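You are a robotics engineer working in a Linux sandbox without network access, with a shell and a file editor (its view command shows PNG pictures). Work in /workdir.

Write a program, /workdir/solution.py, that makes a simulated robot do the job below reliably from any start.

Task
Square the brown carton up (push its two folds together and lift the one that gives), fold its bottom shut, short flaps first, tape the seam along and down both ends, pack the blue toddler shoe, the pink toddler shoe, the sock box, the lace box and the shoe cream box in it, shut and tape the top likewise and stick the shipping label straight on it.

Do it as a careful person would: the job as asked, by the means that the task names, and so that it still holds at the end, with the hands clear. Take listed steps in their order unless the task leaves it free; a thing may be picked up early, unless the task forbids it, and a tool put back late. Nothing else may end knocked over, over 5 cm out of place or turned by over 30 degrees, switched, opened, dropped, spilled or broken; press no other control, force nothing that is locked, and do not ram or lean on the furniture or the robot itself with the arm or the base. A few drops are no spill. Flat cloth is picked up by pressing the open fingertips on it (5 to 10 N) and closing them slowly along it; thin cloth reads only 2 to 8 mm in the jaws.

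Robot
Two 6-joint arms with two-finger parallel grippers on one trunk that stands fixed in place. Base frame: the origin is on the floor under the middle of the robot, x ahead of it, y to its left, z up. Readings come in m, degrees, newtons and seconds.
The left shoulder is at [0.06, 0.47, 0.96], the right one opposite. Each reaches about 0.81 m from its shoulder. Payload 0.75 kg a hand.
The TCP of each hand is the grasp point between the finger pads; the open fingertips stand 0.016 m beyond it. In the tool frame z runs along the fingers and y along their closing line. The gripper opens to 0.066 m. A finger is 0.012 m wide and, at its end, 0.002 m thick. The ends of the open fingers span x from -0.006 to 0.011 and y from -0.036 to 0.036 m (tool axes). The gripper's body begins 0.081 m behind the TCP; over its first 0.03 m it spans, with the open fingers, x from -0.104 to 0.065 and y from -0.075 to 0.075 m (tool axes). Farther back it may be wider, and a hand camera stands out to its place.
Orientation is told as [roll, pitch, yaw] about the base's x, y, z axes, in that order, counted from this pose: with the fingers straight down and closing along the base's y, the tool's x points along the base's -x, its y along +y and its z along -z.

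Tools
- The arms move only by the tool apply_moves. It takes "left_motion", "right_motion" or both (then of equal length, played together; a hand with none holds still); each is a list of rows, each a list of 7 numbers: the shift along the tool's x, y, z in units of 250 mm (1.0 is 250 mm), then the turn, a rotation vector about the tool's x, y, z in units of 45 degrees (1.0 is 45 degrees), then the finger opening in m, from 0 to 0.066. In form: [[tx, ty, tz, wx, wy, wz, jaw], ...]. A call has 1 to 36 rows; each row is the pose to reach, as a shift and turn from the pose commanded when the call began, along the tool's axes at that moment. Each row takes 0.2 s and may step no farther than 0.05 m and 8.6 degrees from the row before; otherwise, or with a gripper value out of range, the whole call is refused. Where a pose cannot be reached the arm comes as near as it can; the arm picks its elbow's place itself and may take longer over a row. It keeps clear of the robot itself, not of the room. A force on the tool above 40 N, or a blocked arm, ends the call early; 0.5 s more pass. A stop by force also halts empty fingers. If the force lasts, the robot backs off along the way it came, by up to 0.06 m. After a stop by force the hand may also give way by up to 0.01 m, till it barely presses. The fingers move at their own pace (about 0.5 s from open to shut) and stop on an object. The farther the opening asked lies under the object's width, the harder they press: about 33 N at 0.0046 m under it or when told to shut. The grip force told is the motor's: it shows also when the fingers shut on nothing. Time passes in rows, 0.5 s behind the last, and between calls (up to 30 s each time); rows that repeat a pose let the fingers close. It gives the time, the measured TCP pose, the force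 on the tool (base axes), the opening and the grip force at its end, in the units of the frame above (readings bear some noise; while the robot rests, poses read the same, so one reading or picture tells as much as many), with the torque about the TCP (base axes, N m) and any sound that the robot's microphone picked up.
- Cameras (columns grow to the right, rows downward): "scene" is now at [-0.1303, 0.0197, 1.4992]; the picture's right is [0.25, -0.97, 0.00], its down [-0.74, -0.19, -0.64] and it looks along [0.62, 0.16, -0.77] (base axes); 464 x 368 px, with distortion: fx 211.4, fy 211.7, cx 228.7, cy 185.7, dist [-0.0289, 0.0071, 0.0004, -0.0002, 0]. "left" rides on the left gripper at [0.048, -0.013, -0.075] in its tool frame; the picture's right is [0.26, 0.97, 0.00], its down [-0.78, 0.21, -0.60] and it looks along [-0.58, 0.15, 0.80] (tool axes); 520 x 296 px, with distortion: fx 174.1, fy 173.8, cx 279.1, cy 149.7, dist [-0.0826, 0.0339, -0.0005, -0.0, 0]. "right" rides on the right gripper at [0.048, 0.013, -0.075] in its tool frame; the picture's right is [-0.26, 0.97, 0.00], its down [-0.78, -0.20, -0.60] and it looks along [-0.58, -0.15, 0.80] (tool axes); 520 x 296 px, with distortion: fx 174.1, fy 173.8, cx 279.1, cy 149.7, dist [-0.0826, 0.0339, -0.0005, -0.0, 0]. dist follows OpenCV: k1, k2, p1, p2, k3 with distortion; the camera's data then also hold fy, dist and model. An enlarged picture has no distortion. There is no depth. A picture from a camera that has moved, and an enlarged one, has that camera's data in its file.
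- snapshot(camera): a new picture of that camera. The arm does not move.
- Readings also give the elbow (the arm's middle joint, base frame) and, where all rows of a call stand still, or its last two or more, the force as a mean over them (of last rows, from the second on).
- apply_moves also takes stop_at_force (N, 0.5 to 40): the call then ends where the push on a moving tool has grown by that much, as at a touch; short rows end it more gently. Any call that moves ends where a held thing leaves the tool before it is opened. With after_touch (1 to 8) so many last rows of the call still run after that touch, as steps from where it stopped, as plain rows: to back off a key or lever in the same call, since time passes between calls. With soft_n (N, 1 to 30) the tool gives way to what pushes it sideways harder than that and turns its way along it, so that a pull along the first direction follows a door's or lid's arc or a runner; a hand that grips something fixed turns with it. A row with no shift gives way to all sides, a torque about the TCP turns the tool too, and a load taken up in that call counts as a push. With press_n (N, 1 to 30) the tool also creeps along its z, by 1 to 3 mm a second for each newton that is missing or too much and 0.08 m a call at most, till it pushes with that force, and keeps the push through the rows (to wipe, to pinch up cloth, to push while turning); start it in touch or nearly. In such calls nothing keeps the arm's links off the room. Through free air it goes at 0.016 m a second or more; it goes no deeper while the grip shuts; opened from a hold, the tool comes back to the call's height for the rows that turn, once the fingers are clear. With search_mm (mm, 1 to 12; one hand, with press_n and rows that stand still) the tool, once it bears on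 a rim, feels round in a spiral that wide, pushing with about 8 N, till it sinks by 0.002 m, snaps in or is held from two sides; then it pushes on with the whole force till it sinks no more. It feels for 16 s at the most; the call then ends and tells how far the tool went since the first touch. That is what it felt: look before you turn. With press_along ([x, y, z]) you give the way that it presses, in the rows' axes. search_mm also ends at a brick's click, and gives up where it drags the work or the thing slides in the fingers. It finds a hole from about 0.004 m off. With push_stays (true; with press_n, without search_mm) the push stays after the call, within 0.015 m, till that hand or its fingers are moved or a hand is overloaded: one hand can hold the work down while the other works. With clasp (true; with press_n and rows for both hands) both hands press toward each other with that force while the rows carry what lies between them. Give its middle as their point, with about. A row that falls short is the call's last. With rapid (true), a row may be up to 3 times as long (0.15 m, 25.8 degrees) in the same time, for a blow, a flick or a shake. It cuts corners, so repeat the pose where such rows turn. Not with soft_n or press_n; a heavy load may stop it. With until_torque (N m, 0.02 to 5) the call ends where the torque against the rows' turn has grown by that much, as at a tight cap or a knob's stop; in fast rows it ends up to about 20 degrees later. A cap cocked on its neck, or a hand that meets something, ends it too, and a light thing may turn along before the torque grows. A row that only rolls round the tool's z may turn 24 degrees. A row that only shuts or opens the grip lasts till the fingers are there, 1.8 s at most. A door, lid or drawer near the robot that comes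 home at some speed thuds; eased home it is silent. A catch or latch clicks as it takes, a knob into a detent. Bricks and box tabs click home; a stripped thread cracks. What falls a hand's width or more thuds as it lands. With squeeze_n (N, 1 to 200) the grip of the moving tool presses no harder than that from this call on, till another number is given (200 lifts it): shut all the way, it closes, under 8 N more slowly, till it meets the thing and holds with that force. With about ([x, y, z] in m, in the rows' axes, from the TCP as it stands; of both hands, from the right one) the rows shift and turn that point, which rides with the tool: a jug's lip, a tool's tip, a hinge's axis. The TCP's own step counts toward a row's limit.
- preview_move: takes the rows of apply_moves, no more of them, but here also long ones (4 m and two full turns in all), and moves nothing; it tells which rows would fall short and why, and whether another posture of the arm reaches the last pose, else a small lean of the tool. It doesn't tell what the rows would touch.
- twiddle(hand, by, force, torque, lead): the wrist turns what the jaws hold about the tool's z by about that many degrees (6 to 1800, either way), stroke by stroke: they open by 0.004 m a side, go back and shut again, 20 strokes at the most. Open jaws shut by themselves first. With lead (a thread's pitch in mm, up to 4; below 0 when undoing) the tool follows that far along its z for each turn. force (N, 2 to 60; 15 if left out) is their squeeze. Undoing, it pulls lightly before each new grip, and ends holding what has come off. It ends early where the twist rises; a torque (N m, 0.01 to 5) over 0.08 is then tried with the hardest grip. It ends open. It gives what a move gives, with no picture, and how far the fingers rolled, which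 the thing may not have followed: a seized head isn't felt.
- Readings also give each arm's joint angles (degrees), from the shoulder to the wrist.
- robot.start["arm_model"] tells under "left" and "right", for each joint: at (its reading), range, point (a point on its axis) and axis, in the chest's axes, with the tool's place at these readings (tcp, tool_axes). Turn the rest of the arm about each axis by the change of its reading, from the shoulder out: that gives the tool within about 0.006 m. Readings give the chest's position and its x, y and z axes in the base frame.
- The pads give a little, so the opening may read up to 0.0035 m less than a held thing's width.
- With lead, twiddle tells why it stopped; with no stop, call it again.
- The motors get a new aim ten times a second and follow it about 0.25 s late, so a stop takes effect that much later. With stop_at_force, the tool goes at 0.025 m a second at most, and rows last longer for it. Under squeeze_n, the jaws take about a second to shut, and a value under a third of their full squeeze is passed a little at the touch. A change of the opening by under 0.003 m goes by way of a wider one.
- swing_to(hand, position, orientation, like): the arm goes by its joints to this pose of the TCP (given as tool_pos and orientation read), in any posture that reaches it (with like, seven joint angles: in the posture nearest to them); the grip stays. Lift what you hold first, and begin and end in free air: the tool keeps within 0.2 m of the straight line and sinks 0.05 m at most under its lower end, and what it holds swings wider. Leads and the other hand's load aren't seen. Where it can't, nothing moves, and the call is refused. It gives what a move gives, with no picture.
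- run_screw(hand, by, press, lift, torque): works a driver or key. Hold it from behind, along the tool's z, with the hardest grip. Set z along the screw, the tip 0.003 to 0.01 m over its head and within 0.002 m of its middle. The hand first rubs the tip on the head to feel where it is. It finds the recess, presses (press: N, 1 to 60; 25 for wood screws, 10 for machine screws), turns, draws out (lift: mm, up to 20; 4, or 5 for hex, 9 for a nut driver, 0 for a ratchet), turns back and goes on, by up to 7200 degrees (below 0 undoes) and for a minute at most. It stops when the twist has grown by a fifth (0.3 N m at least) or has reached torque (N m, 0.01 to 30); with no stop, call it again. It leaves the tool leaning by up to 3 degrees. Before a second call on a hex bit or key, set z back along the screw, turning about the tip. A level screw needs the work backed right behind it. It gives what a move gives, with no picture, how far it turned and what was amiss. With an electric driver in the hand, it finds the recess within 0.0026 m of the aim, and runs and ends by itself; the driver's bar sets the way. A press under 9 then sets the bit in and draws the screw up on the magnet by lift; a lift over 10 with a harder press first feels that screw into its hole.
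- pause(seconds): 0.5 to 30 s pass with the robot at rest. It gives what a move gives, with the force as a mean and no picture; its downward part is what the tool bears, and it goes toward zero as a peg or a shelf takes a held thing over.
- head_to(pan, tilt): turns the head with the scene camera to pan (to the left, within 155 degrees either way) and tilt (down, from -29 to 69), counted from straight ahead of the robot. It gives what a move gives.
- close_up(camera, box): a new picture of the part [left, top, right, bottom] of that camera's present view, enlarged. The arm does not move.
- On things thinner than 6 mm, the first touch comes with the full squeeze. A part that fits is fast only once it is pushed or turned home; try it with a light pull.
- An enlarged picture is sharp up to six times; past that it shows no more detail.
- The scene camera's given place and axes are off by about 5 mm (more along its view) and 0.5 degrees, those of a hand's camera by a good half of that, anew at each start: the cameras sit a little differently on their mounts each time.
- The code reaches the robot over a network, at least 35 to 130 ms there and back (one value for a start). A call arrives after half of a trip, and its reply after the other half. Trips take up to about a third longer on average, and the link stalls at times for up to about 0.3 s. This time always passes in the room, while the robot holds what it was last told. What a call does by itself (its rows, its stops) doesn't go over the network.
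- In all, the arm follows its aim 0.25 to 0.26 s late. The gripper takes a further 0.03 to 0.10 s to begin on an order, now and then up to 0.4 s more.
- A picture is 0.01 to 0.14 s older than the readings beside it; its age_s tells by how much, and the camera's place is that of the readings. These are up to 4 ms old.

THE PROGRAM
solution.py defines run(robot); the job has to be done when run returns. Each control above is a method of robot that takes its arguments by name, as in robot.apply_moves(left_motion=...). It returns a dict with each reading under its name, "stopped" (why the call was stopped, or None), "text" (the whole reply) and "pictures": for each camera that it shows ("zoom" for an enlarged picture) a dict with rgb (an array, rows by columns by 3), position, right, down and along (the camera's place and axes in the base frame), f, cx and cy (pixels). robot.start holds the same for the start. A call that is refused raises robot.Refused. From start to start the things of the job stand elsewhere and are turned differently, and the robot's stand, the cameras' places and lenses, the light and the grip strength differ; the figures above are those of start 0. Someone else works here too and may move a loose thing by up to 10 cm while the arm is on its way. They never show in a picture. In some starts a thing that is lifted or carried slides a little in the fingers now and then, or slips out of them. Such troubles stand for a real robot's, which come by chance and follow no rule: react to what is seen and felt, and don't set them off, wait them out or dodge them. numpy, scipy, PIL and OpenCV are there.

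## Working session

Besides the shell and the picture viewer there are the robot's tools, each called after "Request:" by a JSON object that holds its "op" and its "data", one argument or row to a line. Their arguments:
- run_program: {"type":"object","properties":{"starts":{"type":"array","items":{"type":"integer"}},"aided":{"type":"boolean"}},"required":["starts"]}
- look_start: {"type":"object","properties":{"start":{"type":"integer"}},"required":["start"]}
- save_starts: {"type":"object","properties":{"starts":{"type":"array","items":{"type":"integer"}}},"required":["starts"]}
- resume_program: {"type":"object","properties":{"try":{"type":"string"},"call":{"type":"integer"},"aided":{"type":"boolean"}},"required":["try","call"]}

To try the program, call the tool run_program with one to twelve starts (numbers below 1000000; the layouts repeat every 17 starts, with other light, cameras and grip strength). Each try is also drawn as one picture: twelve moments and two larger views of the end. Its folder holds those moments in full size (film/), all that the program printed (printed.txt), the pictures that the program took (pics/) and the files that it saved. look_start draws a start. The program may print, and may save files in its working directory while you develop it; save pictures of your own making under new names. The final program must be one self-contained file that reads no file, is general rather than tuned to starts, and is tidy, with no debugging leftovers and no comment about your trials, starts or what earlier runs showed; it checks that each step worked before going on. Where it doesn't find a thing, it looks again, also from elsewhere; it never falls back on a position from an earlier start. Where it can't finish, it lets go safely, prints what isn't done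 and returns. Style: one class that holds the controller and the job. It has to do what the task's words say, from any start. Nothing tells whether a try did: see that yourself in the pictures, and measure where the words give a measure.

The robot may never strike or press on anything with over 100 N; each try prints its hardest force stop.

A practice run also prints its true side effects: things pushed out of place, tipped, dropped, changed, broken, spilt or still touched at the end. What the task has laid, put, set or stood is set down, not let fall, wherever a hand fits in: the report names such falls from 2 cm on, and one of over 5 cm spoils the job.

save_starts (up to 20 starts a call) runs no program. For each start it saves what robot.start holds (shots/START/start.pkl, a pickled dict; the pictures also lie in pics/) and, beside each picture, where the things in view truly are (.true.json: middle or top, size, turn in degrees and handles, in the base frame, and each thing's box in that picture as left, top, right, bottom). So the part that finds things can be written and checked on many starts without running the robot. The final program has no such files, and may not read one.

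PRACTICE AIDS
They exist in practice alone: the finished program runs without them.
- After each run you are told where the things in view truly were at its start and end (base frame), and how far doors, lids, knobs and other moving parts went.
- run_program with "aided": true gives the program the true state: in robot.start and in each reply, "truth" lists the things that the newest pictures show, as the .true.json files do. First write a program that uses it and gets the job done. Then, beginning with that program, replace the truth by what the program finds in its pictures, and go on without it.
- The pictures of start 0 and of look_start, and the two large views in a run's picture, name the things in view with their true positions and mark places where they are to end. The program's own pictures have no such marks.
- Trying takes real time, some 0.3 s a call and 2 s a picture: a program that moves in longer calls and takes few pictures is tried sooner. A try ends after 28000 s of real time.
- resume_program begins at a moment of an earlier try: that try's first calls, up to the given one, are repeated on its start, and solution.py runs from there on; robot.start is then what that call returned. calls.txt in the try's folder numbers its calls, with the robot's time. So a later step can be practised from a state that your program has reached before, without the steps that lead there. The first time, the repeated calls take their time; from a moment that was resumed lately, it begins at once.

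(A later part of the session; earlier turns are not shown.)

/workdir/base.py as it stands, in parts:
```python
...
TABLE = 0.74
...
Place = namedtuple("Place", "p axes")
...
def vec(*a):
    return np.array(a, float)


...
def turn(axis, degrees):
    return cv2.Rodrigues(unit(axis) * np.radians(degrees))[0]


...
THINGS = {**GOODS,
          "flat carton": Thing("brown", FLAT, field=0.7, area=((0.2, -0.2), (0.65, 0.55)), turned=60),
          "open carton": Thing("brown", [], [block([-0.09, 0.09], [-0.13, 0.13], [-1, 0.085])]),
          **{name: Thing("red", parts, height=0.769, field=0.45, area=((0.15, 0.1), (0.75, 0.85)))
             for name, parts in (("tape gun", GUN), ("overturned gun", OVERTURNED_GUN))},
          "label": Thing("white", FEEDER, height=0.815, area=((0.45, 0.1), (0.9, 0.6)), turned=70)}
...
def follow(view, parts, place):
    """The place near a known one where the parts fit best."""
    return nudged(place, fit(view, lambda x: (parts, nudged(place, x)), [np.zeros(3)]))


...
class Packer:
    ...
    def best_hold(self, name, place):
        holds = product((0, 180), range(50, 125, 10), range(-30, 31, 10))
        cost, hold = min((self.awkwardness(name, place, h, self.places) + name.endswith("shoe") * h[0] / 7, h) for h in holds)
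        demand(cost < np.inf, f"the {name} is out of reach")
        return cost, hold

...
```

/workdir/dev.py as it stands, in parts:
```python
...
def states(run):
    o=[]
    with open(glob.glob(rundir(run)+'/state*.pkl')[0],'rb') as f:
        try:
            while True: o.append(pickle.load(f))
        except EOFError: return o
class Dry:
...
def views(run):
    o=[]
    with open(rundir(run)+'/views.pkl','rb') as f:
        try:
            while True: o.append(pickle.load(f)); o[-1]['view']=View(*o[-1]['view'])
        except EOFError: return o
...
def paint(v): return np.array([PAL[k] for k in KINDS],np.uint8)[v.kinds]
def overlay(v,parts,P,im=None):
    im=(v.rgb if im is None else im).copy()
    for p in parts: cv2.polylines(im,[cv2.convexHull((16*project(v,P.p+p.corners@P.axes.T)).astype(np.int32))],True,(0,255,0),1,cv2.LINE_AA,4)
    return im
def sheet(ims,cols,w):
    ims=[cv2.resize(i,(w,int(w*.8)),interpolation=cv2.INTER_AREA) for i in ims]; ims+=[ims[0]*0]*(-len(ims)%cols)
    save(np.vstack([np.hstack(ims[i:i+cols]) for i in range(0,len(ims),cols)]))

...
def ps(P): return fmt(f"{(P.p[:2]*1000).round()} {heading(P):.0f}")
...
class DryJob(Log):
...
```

Request:
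{"op": "resume_program", "data": {
  "try": "116_start106",
  "call": 278,
  "aided": true
}}

```text
start 106: the program ran to its end; ended at 691 s after 87 calls; force stops 0; side effects: none; picture: runs/120_start106/film.png
truly, at the start (base frame, m): blue toddler shoe middle [0.416, -0.082, 0.781], turned -149.0 degrees; brown carton inside top [0.324, 0.287, 0.828], turned -113.0 degrees; pink toddler shoe middle [0.489, -0.31, 0.781], turned -71.0 degrees; sock box middle [0.259, -0.183, 0.756], turned -18.0 degrees; lace box middle [0.389, -0.217, 0.752], turned -165.0 degrees; shoe cream box middle [0.235, -0.375, 0.757], turned -68.0 degrees; shipping label middle [0.583, 0.336, 0.815], turned -102.0 degrees; brown carton back wall middle [0.303, 0.112, 0.752], turned to 178.0 degrees (shut 90.0, open 0.0); brown carton back top flap middle [0.393, 0.073, 0.752], turned to 0.0 degrees (shut 90.0, open 0.0); brown carton left wall middle [0.386, 0.305, 0.749], turned to 2.0 degrees (shut 90.0, open 0.0); brown carton left bottom flap middle [0.299, 0.342, 0.749], turned to 0.0 degrees (shut 90.0, open 0.0); brown carton front bottom flap middle [0.279, 0.307, 0.742], turned to 0.0 degrees (shut 90.0, open 0.0); brown carton back bottom flap middle [0.212, 0.151, 0.752], turned to 0.0 degrees (shut 90.0, open 0.0); brown carton left top flap middle [0.473, 0.267, 0.749], turned to 0.0 degrees (shut 90.0, open 0.0); brown carton front top flap middle [0.461, 0.229, 0.742], turned to 0.0 degrees (shut 90.0, open 0.0); label feeder middle [0.608, 0.33, 0.777], turned -102.0 degrees
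truly, at the end (base frame, m): brown carton middle [0.256, 0.043, 0.881], turned -99.0 degrees; blue toddler shoe middle [0.56, -0.194, 0.781], turned -74.0 degrees; brown carton inside top [0.342, 0.03, 0.931], turned -99.0 degrees; pink toddler shoe middle [0.489, -0.31, 0.781], turned -71.0 degrees; sock box middle [0.285, -0.275, 0.756], turned -1.0 degrees; lace box middle [0.389, -0.217, 0.752], turned -165.0 degrees; shoe cream box middle [0.314, -0.412, 0.757], turned 179.0 degrees; shipping label middle [0.583, 0.336, 0.815], turned -102.0 degrees; brown carton left bottom flap middle [0.362, 0.156, 0.976], turned to 0.3 degrees (shut 90.0, open 0.0); brown carton right bottom flap middle [0.322, -0.095, 0.976], turned to -0.7 degrees (shut 90.0, open 0.0); brown carton back bottom flap middle [0.428, 0.019, 0.98], turned to -0.1 degrees (shut 90.0, open 0.0); brown carton left wall middle [0.362, 0.156, 0.881], turned to 90.9 degrees (shut 90.0, open 0.0); brown carton right wall middle [0.322, -0.094, 0.881], turned to 90.9 degrees (shut 90.0, open 0.0); brown carton front bottom flap middle [0.256, 0.043, 0.98], turned to 0.2 degrees (shut 90.0, open 0.0); brown carton back wall middle [0.428, 0.019, 0.881], turned to 89.1 degrees (shut 90.0, open 0.0); brown carton left top flap middle [0.362, 0.156, 0.787], turned to 0.0 degrees (shut 90.0, open 0.0)
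truly, parts that move: brown carton back wall turns from 90 (shut) to 0 (open) degrees: 178 at the start, 45 to 178 on the way, 89.1 at the end; brown carton back top flap turns from 90 (shut) to 0 (open) degrees: 0 at the start, 0 to 0 on the way, 0 at the end; brown carton left wall turns from 90 (shut) to 0 (open) degrees: 2 at the start, 2 to 135 on the way, 90.9 at the end; brown carton left bottom flap turns from 90 (shut) to 0 (open) degrees: 0 at the start, 0 to 0.6 on the way, 0.3 at the end; brown carton front bottom flap turns from 90 (shut) to 0 (open) degrees: 0 at the start, 0 to 0.2 on the way, 0.2 at the end; brown carton back bottom flap turns from 90 (shut) to 0 (open) degrees: 0 at the start, -0.1 to 0 on the way, -0.1 at the end; brown carton left top flap turns from 90 (shut) to 0 (open) degrees: 0 at the start, 0 to 0 on the way, 0 at the end; brown carton front top flap turns from 90 (shut) to 0 (open) degrees: 0 at the start, 0 to 0.3 on the way, 0.3 at the end
END 365
```

```bash
cd /workdir; for r in 118 119 120; do ./lg $r | grep -v "OFF [fbpl]" | cut -c1-200; done
```

```text
118_start109
== 5 @407
berr[-1 6]-2 [72 56 88 51] [416] level box[348 91 939] -45 tilt0 rack91 l88 r88 f52 b54 L e[1 0 -1] F[-4 -2 -0] w0 R e[-17 -7 -9] F[1 -8 -0] w0
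[418] long box[349 92 939] -45 tilt0 rack91 l90 r90 f90 b90 L e[4 -0 9] F[0 0 22] w0 R e[-5 2 12] F[-2 3 20] w0
[421] held box[349 92 939] -45 tilt0 rack91 l90 r90 f89 b90 L e[-1 -1 2] F[1 0 -2] w0 R e[1 2 14] F[-0 1 21] w66
 glance [39 -32] 20 [0.66 0.03]
 glance [33 -44] 26 [0.69 0.03]
ERR RuntimeError("the tape gun's handle is not in the fingers") ['seal:1448', 'fetch_gun:1342', 'right_gun:1327', 'slide_gun:1317', 'grip_gun:1298', 'demand:478']
119_start105
== 2 @234
 tube [328 349] 7 -93
ERR RuntimeError('the lace box is out of reach') ['square_up:1063', 'make_room:935', 'put_aside:918', 'plan_room:264', 'plan_room:898', 'best_hold:845', 'demand:478']
120_start106
== 2 @279
 tube [422 384] -23 -85
[308] floor [0.001 -0 ] box[336 190 804] -23 tilt90 rack2 L e[-1 0 4] F[-5 0 10] w43 R e[2 -0 3] F[-3 -12 11] w43
[318] taken [0.001 0.003] box[336 189 804] -23 tilt90 rack2 L e[-0 -2 1] F[1 12 2] w44 R e[0 2 -0] F[2 -14 4] w44
[332] floor [0 -0.001] box[325 182 804] -2 tilt90 rack2 l0 f0 b0 L e[-2 -1 1] F[-3 1 11] w43 R e[1 3 6] F[-3 -10 10] w44
[342] taken [0.001 -0.001] box[325 186 804] -2 tilt90 rack2 l0 f0 b0 L e[-2 3 -1] F[-2 16 3] w44 R e[3 3 3] F[-1 -16 4] w44
[344] pushed box[325 185 815] -2 tilt90 rack9 l0 f0 b0 L e[-3 1 -0] F[-1 28 1] w44 R e[2 1 -2] F[2 -29 -0] w44
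[346] opened box[323 204 861] -2 tilt90 rack45 l0 r0 L e[-4 -2 -1] F[-2 6 -1] w44 R e[-1 4 6] F[-0 -7 1] w44
[348] moved box[386 34 862] -1 tilt90 rack45 l0 r0 f0 L e[-3 -1 -1] F[-4 9 -1] w44 R e[-3 6 3] F[2 -2 1] w44
[350] racked box[390 116 931] -1 tilt90 rack135 l0 r0 b0 L e[-1 2 -5] F[1 11 -6] w44 R e[-1 1 10] F[-6 -18 6] w44
[354] squared box[388 94 886] -1 tilt90 rack92 l0 b0 L e[-1 -1 1] F[-1 -0 -2] w44 R e[0 -1 3] F[2 1 -1] w44
 tube [392 220] -1 1
== 3 @355
 tube [393 218] -1 2
```

```bash
cd /workdir && export OMP_NUM_THREADS=1 && python - <<'E'
from dev import *
th=THINGS['overturned gun']; ims=[]
S={n:s for n,s,r in states(118)}
V=[v for v in views(118) if v['who'] in('find','approach')]
i=[k for k,v in enumerate(V) if v['who']=='approach'][0]
P=Place(*S[V[i]['n']]['places']['overturned gun']); print(ps(P), V[i]['truth'].get('red tape gun'))
for v in (V[i-1],V[i]): ims+=[overlay(v['view'],th.parts,P),overlay(v['view'],th.parts,follow(v['view'],th.parts,P),paint(v['view']))]
sheet(ims,4,400)
b=DryJob(Dry(3))
def ok(n,P):
    try: return b.best_hold(n,P)[0]<1e9
    except RuntimeError: return 0
for x in (0.68,0.63,0.58,0.53,0.25,0.21):
    print(x,[sum(int(ok('lace box',Place(vec(x,y,TABLE),turn(Z,a)))) for a in range(0,180,20)) for y in (0.15,0.05,-0.05,-0.15,-0.25,-0.4,-0.55)])
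E
```

```text
[668 512] -129 {'name': 'red tape gun', 'centre': [0.668, 0.508, 0.767], 'size': [0.307, 0.125, 0.058], 'yaw': -134.0, 'tilt': 176, 'foot_top_z': [0.728, 0.807], 'handles': [[0.744, 0.564, 0.761]]}
0.68 [0, 0, 0, 6, 9, 9, 9]
0.63 [0, 0, 4, 9, 9, 9, 9]
0.58 [0, 0, 9, 9, 9, 9, 9]
0.53 [0, 6, 9, 9, 9, 9, 9]
0.25 [9, 9, 9, 9, 9, 9, 9]
0.21 [9, 9, 9, 9, 9, 9, 9]
```

View /workdir/pics/a.png

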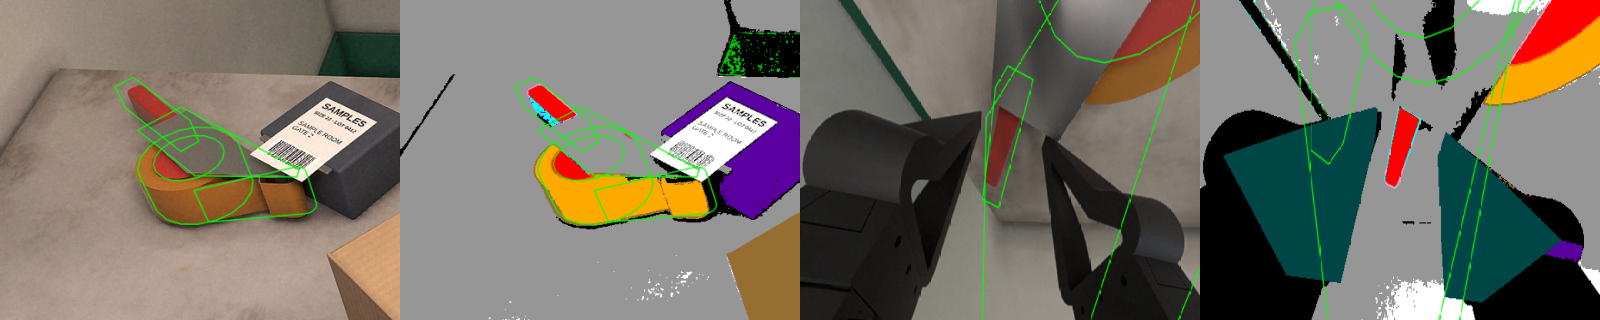

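```bash
cd /workdir && ls && wc base.py dev.py && cat solution.py && cat sol_all.py && grep -n "def \|^class " base.py
```

```text
__pycache__
aa.py
an1.py
an2.py
an3.py
an4.py
base.py
base_ctx11.py
base_ctx12.py
base_ctx9.py
base_old.py
base_r116.py
build.py
cchk.py
d.sh
dev.py
dryall.py
ed.py
exp25.py
exp26.py
exp29.py
exp32.py
exp33.py
exp34.py
exp38.py
exp49.py
exp51.py
exp52.py
exp54.py
exp55.py
exp57.py
exp58.py
exp65.py
exp72.py
fchk.py
final.py
g1.py
g2.py
gf.py
gp.py
k1.py
k2.py
k3.py
k4.py
k5.py
k6.py
lay.py
lg
lib.py
mont.py
pics
room.py
runs
shots
sj
smoke.py
sol_all.py
sol_tape.py
solution.py
st.py
start0
t1.py
t2.py
t3.py
t4.py
t5.py
t6.py
t7.py
v1.py
v2.py
v3.py
zc.py
zs.py
  1586  10143  82675 base.py
   327   1311  20753 dev.py
  1913  11454 103428 total
import sys
sys.path.insert(0,'/workdir')
from dev import *
def run(robot): jobs(robot,116,{109:(398,5,5,lambda b:b.let_go()),105:(233,2,3),106:(278,2,3),102:(546,8,12)})
import sys
sys.path.insert(0,'/workdir')
from dev import *
def run(robot): job(robot,retry=True)
37:def vec(*a):
41:def unit(v):
45:def turn(axis, degrees):
49:def angle_between(a, b):
53:def cs(degrees):
57:def frame(along, closing):
64:def aimed(heading, pitch):
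69:def tip(point, axes, jaw=None, push=0 * X):
74:def within(place, *point):
78:def forward(hand, q):
90:def inverse(hand, p, axes):
107:def margin(q):
111:def nearest(hand, p, axes, q):
116:def eased(hand, pose, pivot=0.016 * Z):
128:def reaching(hand, pose, bend=0):
134:def lowest(hand, q):
139:def arched(hand, start, end):
148:def rows_needed(hand, start, end):
156:def between(a, b, t):
162:def lag(hand, q, sense, pose):
170:def as_view(picture):
175:def project(view, points):
180:def at_height(view, pixels, z):
186:def remounted(view, error):
192:def opened(mask, size):
197:def blobs(mask):
215:def kinds(rgb, bench):
225:def arm_pieces(hand, q):
233:def finger_pieces(hand, q, jaw):
239:def uncovered(view, pieces):
248:def sorted_out(view, bench, shown):
255:def among(names):
259:def block(xs, ys, zs):
263:def drum(x, y, rx, ry, zs):
267:def tally(view, parts, place):
280:def worth(parts):
284:def fit(view, model, guesses, doubt=0):
288:    def score(x):
291:    def climb(x):
300:def likeness(view, parts, place):
307:def nudged(place, x):
312:def shoe(colour):
327:def packet(colour, length, width, height):
333:def carton(legs, rack, flaps):
344:def drooping(slope, droop):
352:def lying(fold, rack):
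358:def gap(points, place, body):
364:def footprint(place, body, rim=0):
408:def intrusion(name, place, rooms):
414:def clearance(points, name, places):
421:def bench_colour(view):
427:def follow(view, parts, place):
432:def search(view, thing, area):
445:def convincing(view, parts, place, least=0.08):
450:def redness(view, box, points):
458:def heading(place):
462:def close(a, b, distance, degrees):
467:def partway(a, b, t):
471:def together(steps):
476:def demand(condition, complaint):
481:class Packer:
482:    def __init__(self, robot):
502:    def call(self, name, **arguments):
509:    def as_read(self, hand):
513:    def joints(self, hand):
516:    def measured(self, hand):
519:    def tip_of(self, hand):
522:    def width(self, hand):
525:    def order(self, hand, q, sense, pose):
529:    def settle(self, *hands):
537:    def realign(self, hand):
547:    def posture(self, hand):
552:    def swing(self, bend=0, **poses):
567:    def move(self, left=None, right=None, step=0.025, spin=5.5, hold=0, **options):
584:    def play(self, ways, **options):
599:    def row(self, hand, pose, order):
604:    def send(self, orders, **options):
628:    def grip(self, hand, jaw, **options):
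631:    def shifted(self, hand, shift, **changes):
634:    def park(self, *hands):
640:    def look(self, point, width, camera="scene"):
642:        def placed(picture):
663:    def fingertip(self, hand):
675:    def show_fingertips(self, hand, room):
701:    def calibrate(self):
709:        def unpack(x):
712:        def misses(x):
728:    def outlooks(self, name):
730:        def from_above(point, height):
751:    def screened(self, name, place):
756:    def find(self, name):
771:    def find_tube(self):
776:        def model(x):
784:    def find_box(self, *foldings):
789:        def attempt(folded):
790:            def model(x):
803:    def approach(self, hand, name, go_to):
824:    def holding(self, name, place, hold, up=0, jaw=None):
830:    def tightness(self, name, place, hold, others):
835:    def awkwardness(self, name, place, hold, others):
842:    def best_hold(self, name, place):
848:    def pick(self, name):
849:        def go_to(place):
864:    def work_room(self):
875:    def spots(self, name, hold, view):
895:    def plan_room(self, names):
916:    def put_aside(self, *names):
928:    def make_room(self):
938:    def pack(self, name, roll):
954:        def inside(roll, up, inward=0, aside=0):
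979:    def racking_place(self):
983:    def opening_place(self):
985:        def give(hand, pose):
995:    def on_folds(self, fold, angle, force=0, out=0, up=0):
1008:    def move_folds(self, *way, step=0.006):
1011:    def resting(self, hand, force):
1015:    def take_folds(self):
1039:    def open_folds(self):
1056:    def square_up(self):
1083:    def stand_up(self):
1090:        def pinch(t, jaw, out=0, up=0):
1112:    def slide(self, goal):
1114:        def pinch(place, up, jaw):
1130:    def turn_over(self):
1138:        def clasp(place, roll, pitch, force=0, out=0, up=0):
1164:    def on_short_flap(self, box, out, x, angle, reach, force=0, up=0):
1171:    def on_short_flaps(self, box, *fold):
1175:    def astride_corner(self, box, roll, *fold):
1181:    def on_long_flap(self, hand, x, z, inward=0, down=0):
1186:    def fold_long_flaps(self, *hands):
1187:        def on_flaps(*touch):
1190:        def behind():
1204:    def fold_all_flaps(self):
1229:    def shut(self):
1250:    def gun_tilted(self, gun, angle, back, up=0, borne=0.7):
1257:    def gun_at(self, y, z, lean, push=(0, 0), x=0, yaw=0, cant=14):
1267:    def roller(self):
1271:    def find_roller(self):
1278:        def model(x):
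1287:    def grip_gun(self, name, grip, slant):
1288:        def over(gun, up):
1291:        def go_to(gun):
1302:    def slide_gun(self, goal, name="tape gun", grip=GUN_GRIP):
1304:        def twist(slant):
1324:    def right_gun(self):
1336:    def fetch_gun(self):
1351:    def lay_gun_down(self):
1365:    def roll(self, *way, step=0.007):
1371:    def tape_near_end(self):
1373:        def up_to(z, push, out=0):
1396:    def press_on(self, way, push, x):
1398:        def landing(point):
1416:    def lay_strip(self):
1432:    def check_strip(self):
1445:    def seal(self):
1458:    def draw_aside(self):
1460:        def on_top(place, up, force=0):
1474:    def label_spot(self):
1478:    def dab(self, label, x, y, up, force=0):
1481:    def stick_label(self):
1483:        def pinch(place, x, z, pitch, jaw=0):
1486:        def go_to(label):
1490:        def in_hand(x):
1513:    def press_label(self):
1529:    def let_go(self):
1531:        def lower():
1535:        def release(up):
1549:    def steps(self):
1567:    def attempt(self, words, method, *arguments):
1578:    def run(self):
1585:def run(robot):
```

```bash
cd /workdir && sed -n 1,36p base.py && sed -n 57,168p base.py | grep -v '^$' && sed -n 267,480p base.py | grep -v '^$'
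```

```text
import re
from collections import namedtuple
from contextlib import suppress
from itertools import permutations, product

import cv2
import numpy as np
from scipy.optimize import least_squares, minimize
from scipy.spatial.transform import Rotation as Rot

X, Y, Z = np.eye(3)
DOWN = np.diag([-1.0, 1.0, -1.0])
HANDS = ("left", "right")
SIDE = {"left": 1, "right": -1}
LIMITS = np.array([[-175, 175], [-104, 70], [2, 178], [-175, 175], [-105, 126], [-175, 175.0]])
STIFFNESS = np.array([72, 300, 250, 70, 110, 20.0])
FRICTION = np.array([0.27, 0.52, 0.52, 0.22, 0.15, 0.38])
SAG = np.array([0, 2.2, 1.8, 5.7, 4.8, 0])
FINGERTIP = np.array([0.0025, 0, 0.016])
TABLE = 0.74
DECK = 0.183, 0.835  # front edge and height of the robot's own deck
SHOULDER = {hand: np.array([0.06, 0.47 * g, 0.96]) for hand, g in SIDE.items()}
# Points on the open hand in tool axes: fingers, rail, hand camera, the housing opposite and the wrist.
HAND = np.array([[x, s * y, z] for s in (1, -1) for x, y, z in (
    (-6, 35, 16), (11, 35, 16), (-13, 42, -6), (15, 42, -6), (-20, 49, -28), (19, 49, -28), (-26, 56, -50), (22, 56, -50),
    (30, 75, -72), (0, 75, -72), (-30, 75, -72), (30, 25, -72), (-30, 25, -72), (60, 22, -64), (60, 22, -85),
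    (-105, 22, -90), (35, 30, -150), (35, 30, -200))]) / 1000

# Where a hand is to be, how wide its jaws are, and the force with which it pushes there.
Pose = namedtuple("Pose", "p axes jaw push twist", defaults=(None, 0 * X, 0 * X))
# A thing's reference point and axes.
Place = namedtuple("Place", "p axes")
# A picture with its camera's place, axes, focal length and centre, and the kind of each pixel.
View = namedtuple("View", "rgb p axes f centre kinds", defaults=(None,))


def frame(along, closing):
    """Tool axes with the fingers along one direction, closing as nearly as can be along another."""
    z = unit(along)
    y = unit(closing - z * (closing @ z))
    return np.column_stack([np.cross(y, z), y, z])
def aimed(heading, pitch):
    """Tool axes with the fingers pointing to a heading and down by a pitch, closing level."""
    return turn(Z, heading) @ turn(Y, pitch - 90) @ DOWN
def tip(point, axes, jaw=None, push=0 * X):
    """The tool pose that puts the fingertips' middle at a point."""
    return Pose(point - 0.016 * axes[:, 2], axes, jaw, push)
def within(place, *point):
    return place.p + place.axes @ point
def forward(hand, q):
    """Tool place, tool axes and each joint's (point, axis) at these joint angles."""
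    g = SIDE[hand]
    p, axes, joints = SHOULDER[hand], np.eye(3), []
    links = (0 * X, vec(0.06, 0, 0.3), 0.2 * X, 0.1 * X, 0.1 * X, 0.1 * X)
    for a, axis, link in zip(q - vec(0, 0, 90, 0, 0, 0), (-g * Z, Y, Y, -g * X, Y, -g * X), links):
        joints.append((p, axes @ axis))
        axes = axes @ turn(axis, a)
        p = p + axes @ link
    return p, axes @ turn(Y, -90) @ DOWN, joints
def inverse(hand, p, axes):
    """The two wrist postures that reach a tool pose; none if it is too far."""
    g = SIDE[hand]
    w = p - 0.2 * axes[:, 2] - SHOULDER[hand]
    d = np.linalg.norm(w)
    if not 0.05 < d < 0.604:
        return []
    waist = np.degrees(np.arctan2(w[1], w[0]))
    upper = np.degrees(np.arccos(w[2] / d) - np.arccos((0.0036 + d * d) / (0.6119 * d)))
    fore = upper + 90 - np.degrees(np.arccos((0.1836 - d * d) / 0.18356))
    wrist = (turn(Z, waist) @ turn(Y, fore)).T @ axes @ DOWN @ turn(Y, 90)
    pitch = np.degrees(np.arccos(np.clip(wrist[0, 0], -1, 1)))
    return [vec(-g * waist, upper - 11.31, fore + 101.31 - upper,
                -g * np.degrees(np.arctan2(s * wrist[1, 0], -s * wrist[2, 0])), s * pitch,
                -g * np.degrees(np.arctan2(s * wrist[0, 1], s * wrist[0, 2]))) for s in (1, -1)]
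def margin(q):
    return min((q - LIMITS[:, 0]).min(), (LIMITS[:, 1] - q).min())
def nearest(hand, p, axes, q):
    """The posture for a tool pose that follows on from q, or None."""
    return min(inverse(hand, p, axes), key=lambda s: np.abs(s - q).sum(), default=None)
def eased(hand, pose, pivot=0.016 * Z):
    """The pose, leaned toward the shoulder about a point of the tool as far as its reach asks for."""
    shoulder, point = SHOULDER[hand], pose.p + pose.axes @ pivot
    for _ in range(60):
        wrist = pose.p - 0.2 * pose.axes[:, 2]
        if np.linalg.norm(wrist - shoulder) < 0.595 and inverse(hand, pose.p, pose.axes)[0][1] < 64:
            break
        axes = turn(np.cross(wrist - point, shoulder - point), 0.5) @ pose.axes
        pose = pose._replace(p=point - axes @ pivot, axes=axes)
    return pose
def reaching(hand, pose, bend=0):
    """The least twisted posture for a pose, with the wrist bent down (1) or up (-1) if asked; or None."""
    postures = [q for q in inverse(hand, pose.p, pose.axes) if margin(q) > 3 and q[4] * bend >= 0]
    return min(postures, key=lambda q: abs(q[3]) + 0.3 * abs(q[5]), default=None)
def lowest(hand, q):
    p, axes, _ = forward(hand, q)
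    return p[2] + (HAND @ axes[2]).min()
def arched(hand, start, end):
    """Nine postures from start to end, with the shoulder raised where the hand would sag."""
    way = np.linspace(start, end, 9)
    for q, height in zip(way[1:-1], np.linspace(lowest(hand, start), lowest(hand, end), 9)[1:]):
        while lowest(hand, q) < height and q[1] > -90:
            q[1] -= 1
    return way
def rows_needed(hand, start, end):
    """How many rows an even turn of the joints from one posture to another takes."""
    pieces = 1 + int(np.abs(end - start).max() / 15)
    tools = [forward(hand, q) for q in np.linspace(start, end, pieces + 1)]
    return int(np.ceil(pieces * max(max(1, np.linalg.norm(b[0] - a[0]) / 0.032, angle_between(a[1], b[1]) / 5.6)
                                    for a, b in zip(tools, tools[1:]))))
def between(a, b, t):
    """The pose a share t of the straight way from a to b."""
    return Pose(a.p + t * (b.p - a.p), a.axes @ (Rot.from_matrix(a.axes.T @ b.axes) ** t).as_matrix(),
                a.jaw if b.jaw is None else b.jaw, a.push + t * (b.push - a.push), a.twist + t * (b.twist - a.twist))
def lag(hand, q, sense, pose):
    """How far the soft joints, rubbing in this sense, stay behind their orders under this pose's push."""
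    p, axes, joints = forward(hand, q)
    lever = vec(*[np.cross(p - 0.12 * axes[:, 2] - point, axis)[2] for point, axis in joints])
    torque = vec(*[axis @ (np.cross(p - point, pose.push) + pose.twist) for point, axis in joints])
    return sense * FRICTION - SAG * lever + np.degrees(torque / STIFFNESS)
def tally(view, parts, place):
    """For each part, drawn over the ones before it, how many pixels of each kind it covers."""
    outlines = [project(view, place.p + part.corners @ place.axes.T) for part in parts]
    every, size = np.vstack(outlines), view.kinds.shape[::-1]
    low = np.clip(every.min(axis=0), 0, np.subtract(size, 1)).astype(int)
    high = np.clip(every.max(axis=0) + 2, low + 1, size).astype(int)
    seen = view.kinds[low[1]:high[1], low[0]:high[0]]
    drawn = np.zeros(seen.shape, np.uint8)
    for i, outline in enumerate(outlines):
        cv2.fillConvexPoly(drawn, cv2.convexHull((16 * (outline - low)).clip(-1e5, 1e5).astype(np.int32)), i + 1, shift=4)
    return cv2.calcHist([drawn, seen.copy()], [0, 1], None, [len(parts), len(KINDS)], [1, len(parts) + 1, 0, len(KINDS)])
def worth(parts):
    return np.array([p.weight * (2.0 * among(p.fitting) + (among(p.neutral + " hidden") & ~among(p.fitting)) - 1) for p in parts])
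def fit(view, model, guesses, doubt=0):
    """The numbers for which model(numbers), parts and their place, fits best; a step of 1 is a small change."""
    values = worth(model(guesses[0])[0])
    def score(x):
        return (tally(view, *model(x)) * values).sum() - np.sum(doubt * x * x)
    def climb(x):
        for step in (8, 3):
            x = minimize(lambda x: -score(x), x, method="Nelder-Mead", options=dict(
                initial_simplex=x + step * np.eye(len(x) + 1, len(x)), xatol=0.2, fatol=50, maxfev=120 * len(x))).x
        return x
    return max(map(climb, sorted(guesses, key=score)[-4:]), key=score)
def likeness(view, parts, place):
    """Of the weighted pixels that the parts cover, the shares that speak for them and against them."""
    counts, values = tally(view, parts, place), worth(parts)
    whole = 1 + counts.sum(axis=1) @ [part.weight for part in parts]
    return (counts * values.clip(0)).sum() / whole, (counts * (-values).clip(0)).sum() / whole
def nudged(place, x):
    """A place shifted on the bench by x[0], x[1] millimetres and turned by x[2] half degrees."""
    return Place(place.p + vec(x[0], x[1], 0) / 1000, turn(Z, x[2] / 2) @ place.axes)
def shoe(colour):
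    sole = np.vstack([drum(-0.05, 0, 0.029, 0.02, [0]), drum(0.026, 0, 0.048, 0.029, [0.002])])
    welt, collar = sole * (0.95, 0.85, 1) + 0.023 * Z, drum(-0.046, 0, 0.028, 0.015, [0.076, 0.079])
    vamp = np.vstack([drum(-0.016, 0, 0.002, 0.007, [0.073]), drum(0.047, 0, 0.02, 0.012, [0.037])])
    return Thing(colour, [
        Part(np.vstack([drum(0, 0, 0.105, 0.05, [0]), drum(-0.04, 0, 0.055, 0.035, [0.09])]), "bench white", "brown", 0.5),
        Part(sole, "dark violet red", "brown"),
        Part(np.vstack([sole + 0.008 * Z, sole + 0.023 * Z]), "white bench", "blue", 0.5),
        Part(np.vstack([welt, vamp]), "dark violet", "white blue"),
        Part(np.vstack([welt[:18], collar]), "dark violet", "white blue pink"),
        Part(collar, colour, "white bench violet", 5),
        Part(drum(-0.046, 0, 0.019, 0.008, [0.079]), "white", "bench " + colour, 1.5)],
        [block([-0.08, 0.08], [-0.03, 0.03], [0, 0.04]), block([-0.08, 0.025], [-0.02, 0.02], [0, 0.083])])
def packet(colour, length, width, height):
    body = block([-length / 2, length / 2], [-width / 2, width / 2], [0, height])
    return Thing(colour, [Part(body, colour, "dark brown tape red other white"),
                          Part(body[1::2] * (0.8, 0.8, 1), colour, " ".join(KINDS))], [body], least=0.08)
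def carton(legs, rack, flaps):
    """A carton racked off square by some degrees, its upper flaps folded by these angles, its lower ones open or shut."""
    across, along = turn(Z, rack) @ X * (0.085 + 0.0035 * cs(rack)[0]), (0.1255 + 0.003 * cs(rack)[0]) * Y
    corners = [along - across, along + across, across - along, -across - along]
    pieces = [[corner - depth * Z for corner in corners for depth in (0.001, 0.196 if legs else 0.114)]]
    for a, b, angle, hinge in zip(corners, corners[1:] + corners[:1], flaps, (-0.005, -0.001) * 2):
        flap = turn(a - b, -angle) @ Z * 0.084
        pieces.append([end + hinge * Z + out for end in (a, b) for out in (0, flap)])
    return [Part(np.array(piece), "brown tape", "dark violet orange other yellow") for piece in pieces]
def drooping(slope, droop):
    """The label, held at a slope by its near end and drooping by some degrees more at its far end."""
    slopes = slope + droop * vec(0.15, 0.7, 0.95, 1)
    line = np.cumsum([-0.057 * X] + [turn(Y, a) @ X * 0.0285 for a in slopes], axis=0)
    return [LABEL[0]._replace(corners=np.array([p + y * Y for p in ends for y in (-0.038, 0.038)]))
            for ends in zip(line, line[1:])]
def lying(fold, rack):
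    """The place of a carton that lies on a long wall, bottom to the robot, from that of its left fold."""
    c, s = cs(rack)
    return Place(within(fold, -0.0573, 0.085 * s - 0.127, 0.002 + 0.0865 * c), fold.axes @ turn(Y, -90))
def gap(points, place, body):
    """How far the nearest of some points keeps off a block that stands at a place."""
    local = (points - place.p) @ place.axes
    return np.maximum(body[0] - local, local - body[-1]).max(axis=-1).min(axis=-1)
def footprint(place, body, rim=0):
    spans = [np.linspace(body[0, i] - rim, body[-1, i] + rim, 9) for i in (0, 1)]
    return place.p + block(*spans, [0]) @ place.axes.T
# What to look for: a telling colour, the parts, the blocks that it fills, the height of its place, the width of a
# close-up, the area where it can be, how far it can be turned and its least likeness. A good's x runs along its length.
Thing = namedtuple("Thing", "colour parts bodies height field area turned least",
                   defaults=((), TABLE, 0.3, ((0.15, -0.75), (0.72, 0.3)), 180, 0.45))
GOODS = {"blue shoe": shoe("blue"), "pink shoe": shoe("pink"), "sock box": packet("orange", 0.08, 0.048, 0.032),
         "lace box": packet("yellow", 0.07, 0.04, 0.024), "shoe cream box": packet("green", 0.06, 0.042, 0.034)}
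FLAT = [Part(block([-0.139, 0.139], [-0.422, 0], [0.004, 0.011]), "brown", "dark violet other yellow")]
LABEL = [Part(block([-0.057, 0.057], [-0.038, 0.038], [0]), "white", "bench", 3)]
FEEDER = [Part(block([-0.05, 0.1], [-0.08, 0.08], [-0.075, 0]), "bench white", "brown", 0.5),
          Part(block([-0.033, 0.085], [-0.06, 0.06], [-0.075, 0]), "dark violet", "")] + LABEL
GUN = [Part(np.vstack([drum(0.141, -0.05, 0.012, 0.012, [-0.024, 0.024]), block([0.082], [0.036], [-0.024, 0.024])]),
            "tape", "dark brown violet bench", 0),
       Part(drum(0.035, 0.011, 0.054, 0.054, [-0.024, 0.024]), "tape yellow", "dark brown red orange violet other white"),
       Part(drum(0.035, 0.011, 0.037, 0.037, [0.026]), "red pink", "dark orange violet other"),
       Part(block([-0.153, -0.033], [-0.03, -0.006], [-0.016, 0.016]), "red pink", "dark orange violet")]
GUN_PLATE = vec((-45, 31, 28), (-45, -24, 28), (68, -24, 28), (150, 47, 28), (142, 56, 28)) / 1000
OVERTURNED_GUN = [part._replace(corners=part.corners * (1, -1, 1)) for part in GUN]
OVERTURNED_GUN.append(Part(GUN_PLATE, "bench white", "dark violet blue other", 0.5))
THINGS = {**GOODS,
          "flat carton": Thing("brown", FLAT, field=0.7, area=((0.2, -0.2), (0.65, 0.55)), turned=60),
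          "open carton": Thing("brown", [], [block([-0.09, 0.09], [-0.13, 0.13], [-1, 0.085])]),
          **{name: Thing("red", parts, height=0.769, field=0.45, area=((0.15, 0.1), (0.75, 0.85)))
             for name, parts in (("tape gun", GUN), ("overturned gun", OVERTURNED_GUN))},
          "label": Thing("white", FEEDER, height=0.815, area=((0.45, 0.1), (0.9, 0.6)), turned=70)}
# Where the carton stands while its bottom is taped, while it is packed, while its top is taped and at the end.
UPENDED = Place(vec(0.35, 0.085, 0.938), turn(Z, -44))
PACKING = Place(vec(0.355, 0.02, 0.855), turn(Z, -31))
CLOSING = Place(vec(0.367, 0.093, 0.855), turn(Z, -26))
LABELLING = Place(vec(0.365, -0.01, 0.855), turn(Z, -25))
# The tape gun's axes run to its nose, toward its roll and out of the side that lies up.
GUN_GRIP = vec(-0.05, -0.018, -0.012)
GUN_ROLLER = vec(0.141, -0.05, 0)
GUN_SLANT = turn(Y, -41) @ turn(Z, 180) @ DOWN
GUN_WEIGHT = 3.5 * Z
# The way from beside the far end of the carton round the right hand to its near end, as gun_at takes it.
GUN_ROUND = [(y, z, lean, (0, 0), -0.08, 0, 2) for y, z, lean in ((0.2, 0.05, 10), (0.08, 0.07, -15), (-0.11, 0.07, -15))]
GUN_ROUND.append((-0.115, 0.045, -12))
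def intrusion(name, place, rooms):
    """How far a good at a place reaches into any of some blocks at their places."""
    points = np.vstack([footprint(place, body) + body[-1, 2] * Z for body in GOODS[name].bodies])
    return -min(gap(points, *room) for room in rooms)
def clearance(points, name, places):
    """How far points keep off the deck and off all things at these places but one."""
    deck = np.maximum(points[..., 0] - DECK[0], points[..., 2] - DECK[1]).min(axis=-1) - 0.012
    return np.min([deck] + [gap(points, places[other], body) for other in places.keys() - {name}
                            for body in THINGS[other].bodies], axis=0)
def bench_colour(view):
    u, v = project(view, block(np.arange(0.3, 0.6, 0.01), np.arange(-0.25, 0.55, 0.01), [TABLE])).astype(int).T
    colours = view.rgb[v, u] + 1.0
    return np.median(colours[colours[:, 2] >= np.percentile(colours[:, 2], 60)], axis=0)
def follow(view, parts, place):
    """The place near a known one where the parts fit best."""
    return nudged(place, fit(view, lambda x: (parts, nudged(place, x)), [np.zeros(3)]))
def search(view, thing, area):
    """The best place for a thing, tried about the pixels of its colour within an area of the bench; or None."""
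    mark = [part for part in thing.parts if thing.colour in part.fitting][0].corners.mean(axis=0)
    points = at_height(view, np.argwhere(among(thing.colour)[view.kinds])[:, ::-1], thing.height + mark[2])
    points = points[((points[:, :2] > area[0]) & (points[:, :2] < area[1])).all(axis=1)]
    if len(points) < 8:
        return None
    chance, origin = np.random.default_rng(0), Place(thing.height * Z, np.eye(3))
    guesses = [np.r_[1000 * (point - turn(Z, yaw) @ mark)[:2] + chance.normal(0, 10, 2), 2 * yaw]
               for point, yaw in zip(chance.choice(points, 2500), thing.turned * chance.uniform(-1, 1, 2500))]
    return nudged(origin, fit(view, lambda x: (thing.parts, nudged(origin, x)), guesses))
def convincing(view, parts, place, least=0.08):
    agreeing, against = likeness(view, parts, place)
    return agreeing > least and against < 0.6 * agreeing
def redness(view, box, points):
    """How much redder some points on the carton's middle plane look than the board to both sides of them."""
    tint = cv2.GaussianBlur(np.log(view.rgb + 8.0) @ (1, -0.75, -0.25), None, 2.5)
    pixels = project(view, box.p + np.array([points + x * X for x in (0, -0.052, 0.052)]) @ box.axes.T)
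    middle, *sides = cv2.remap(tint, pixels.astype(np.float32), None, cv2.INTER_LINEAR)
    return middle - np.percentile(sides, 60)
def heading(place):
    return np.degrees(np.arctan2(place.axes[1, 0], place.axes[0, 0]))
def close(a, b, distance, degrees):
    """Whether two places lie within a distance, with their lengths in line within some degrees."""
    return np.linalg.norm(a.p - b.p) < distance and abs((heading(a) - heading(b) + 90) % 180 - 90) < degrees
def partway(a, b, t):
    return Place(*between(Pose(*a), Pose(*b), t)[:2])
def together(steps):
    """Each hand's way, from a list of the poses of both."""
    return {h: [step[h] for step in steps] for h in steps[0]}
def demand(condition, complaint):
    if not condition:
        raise RuntimeError(complaint)
```

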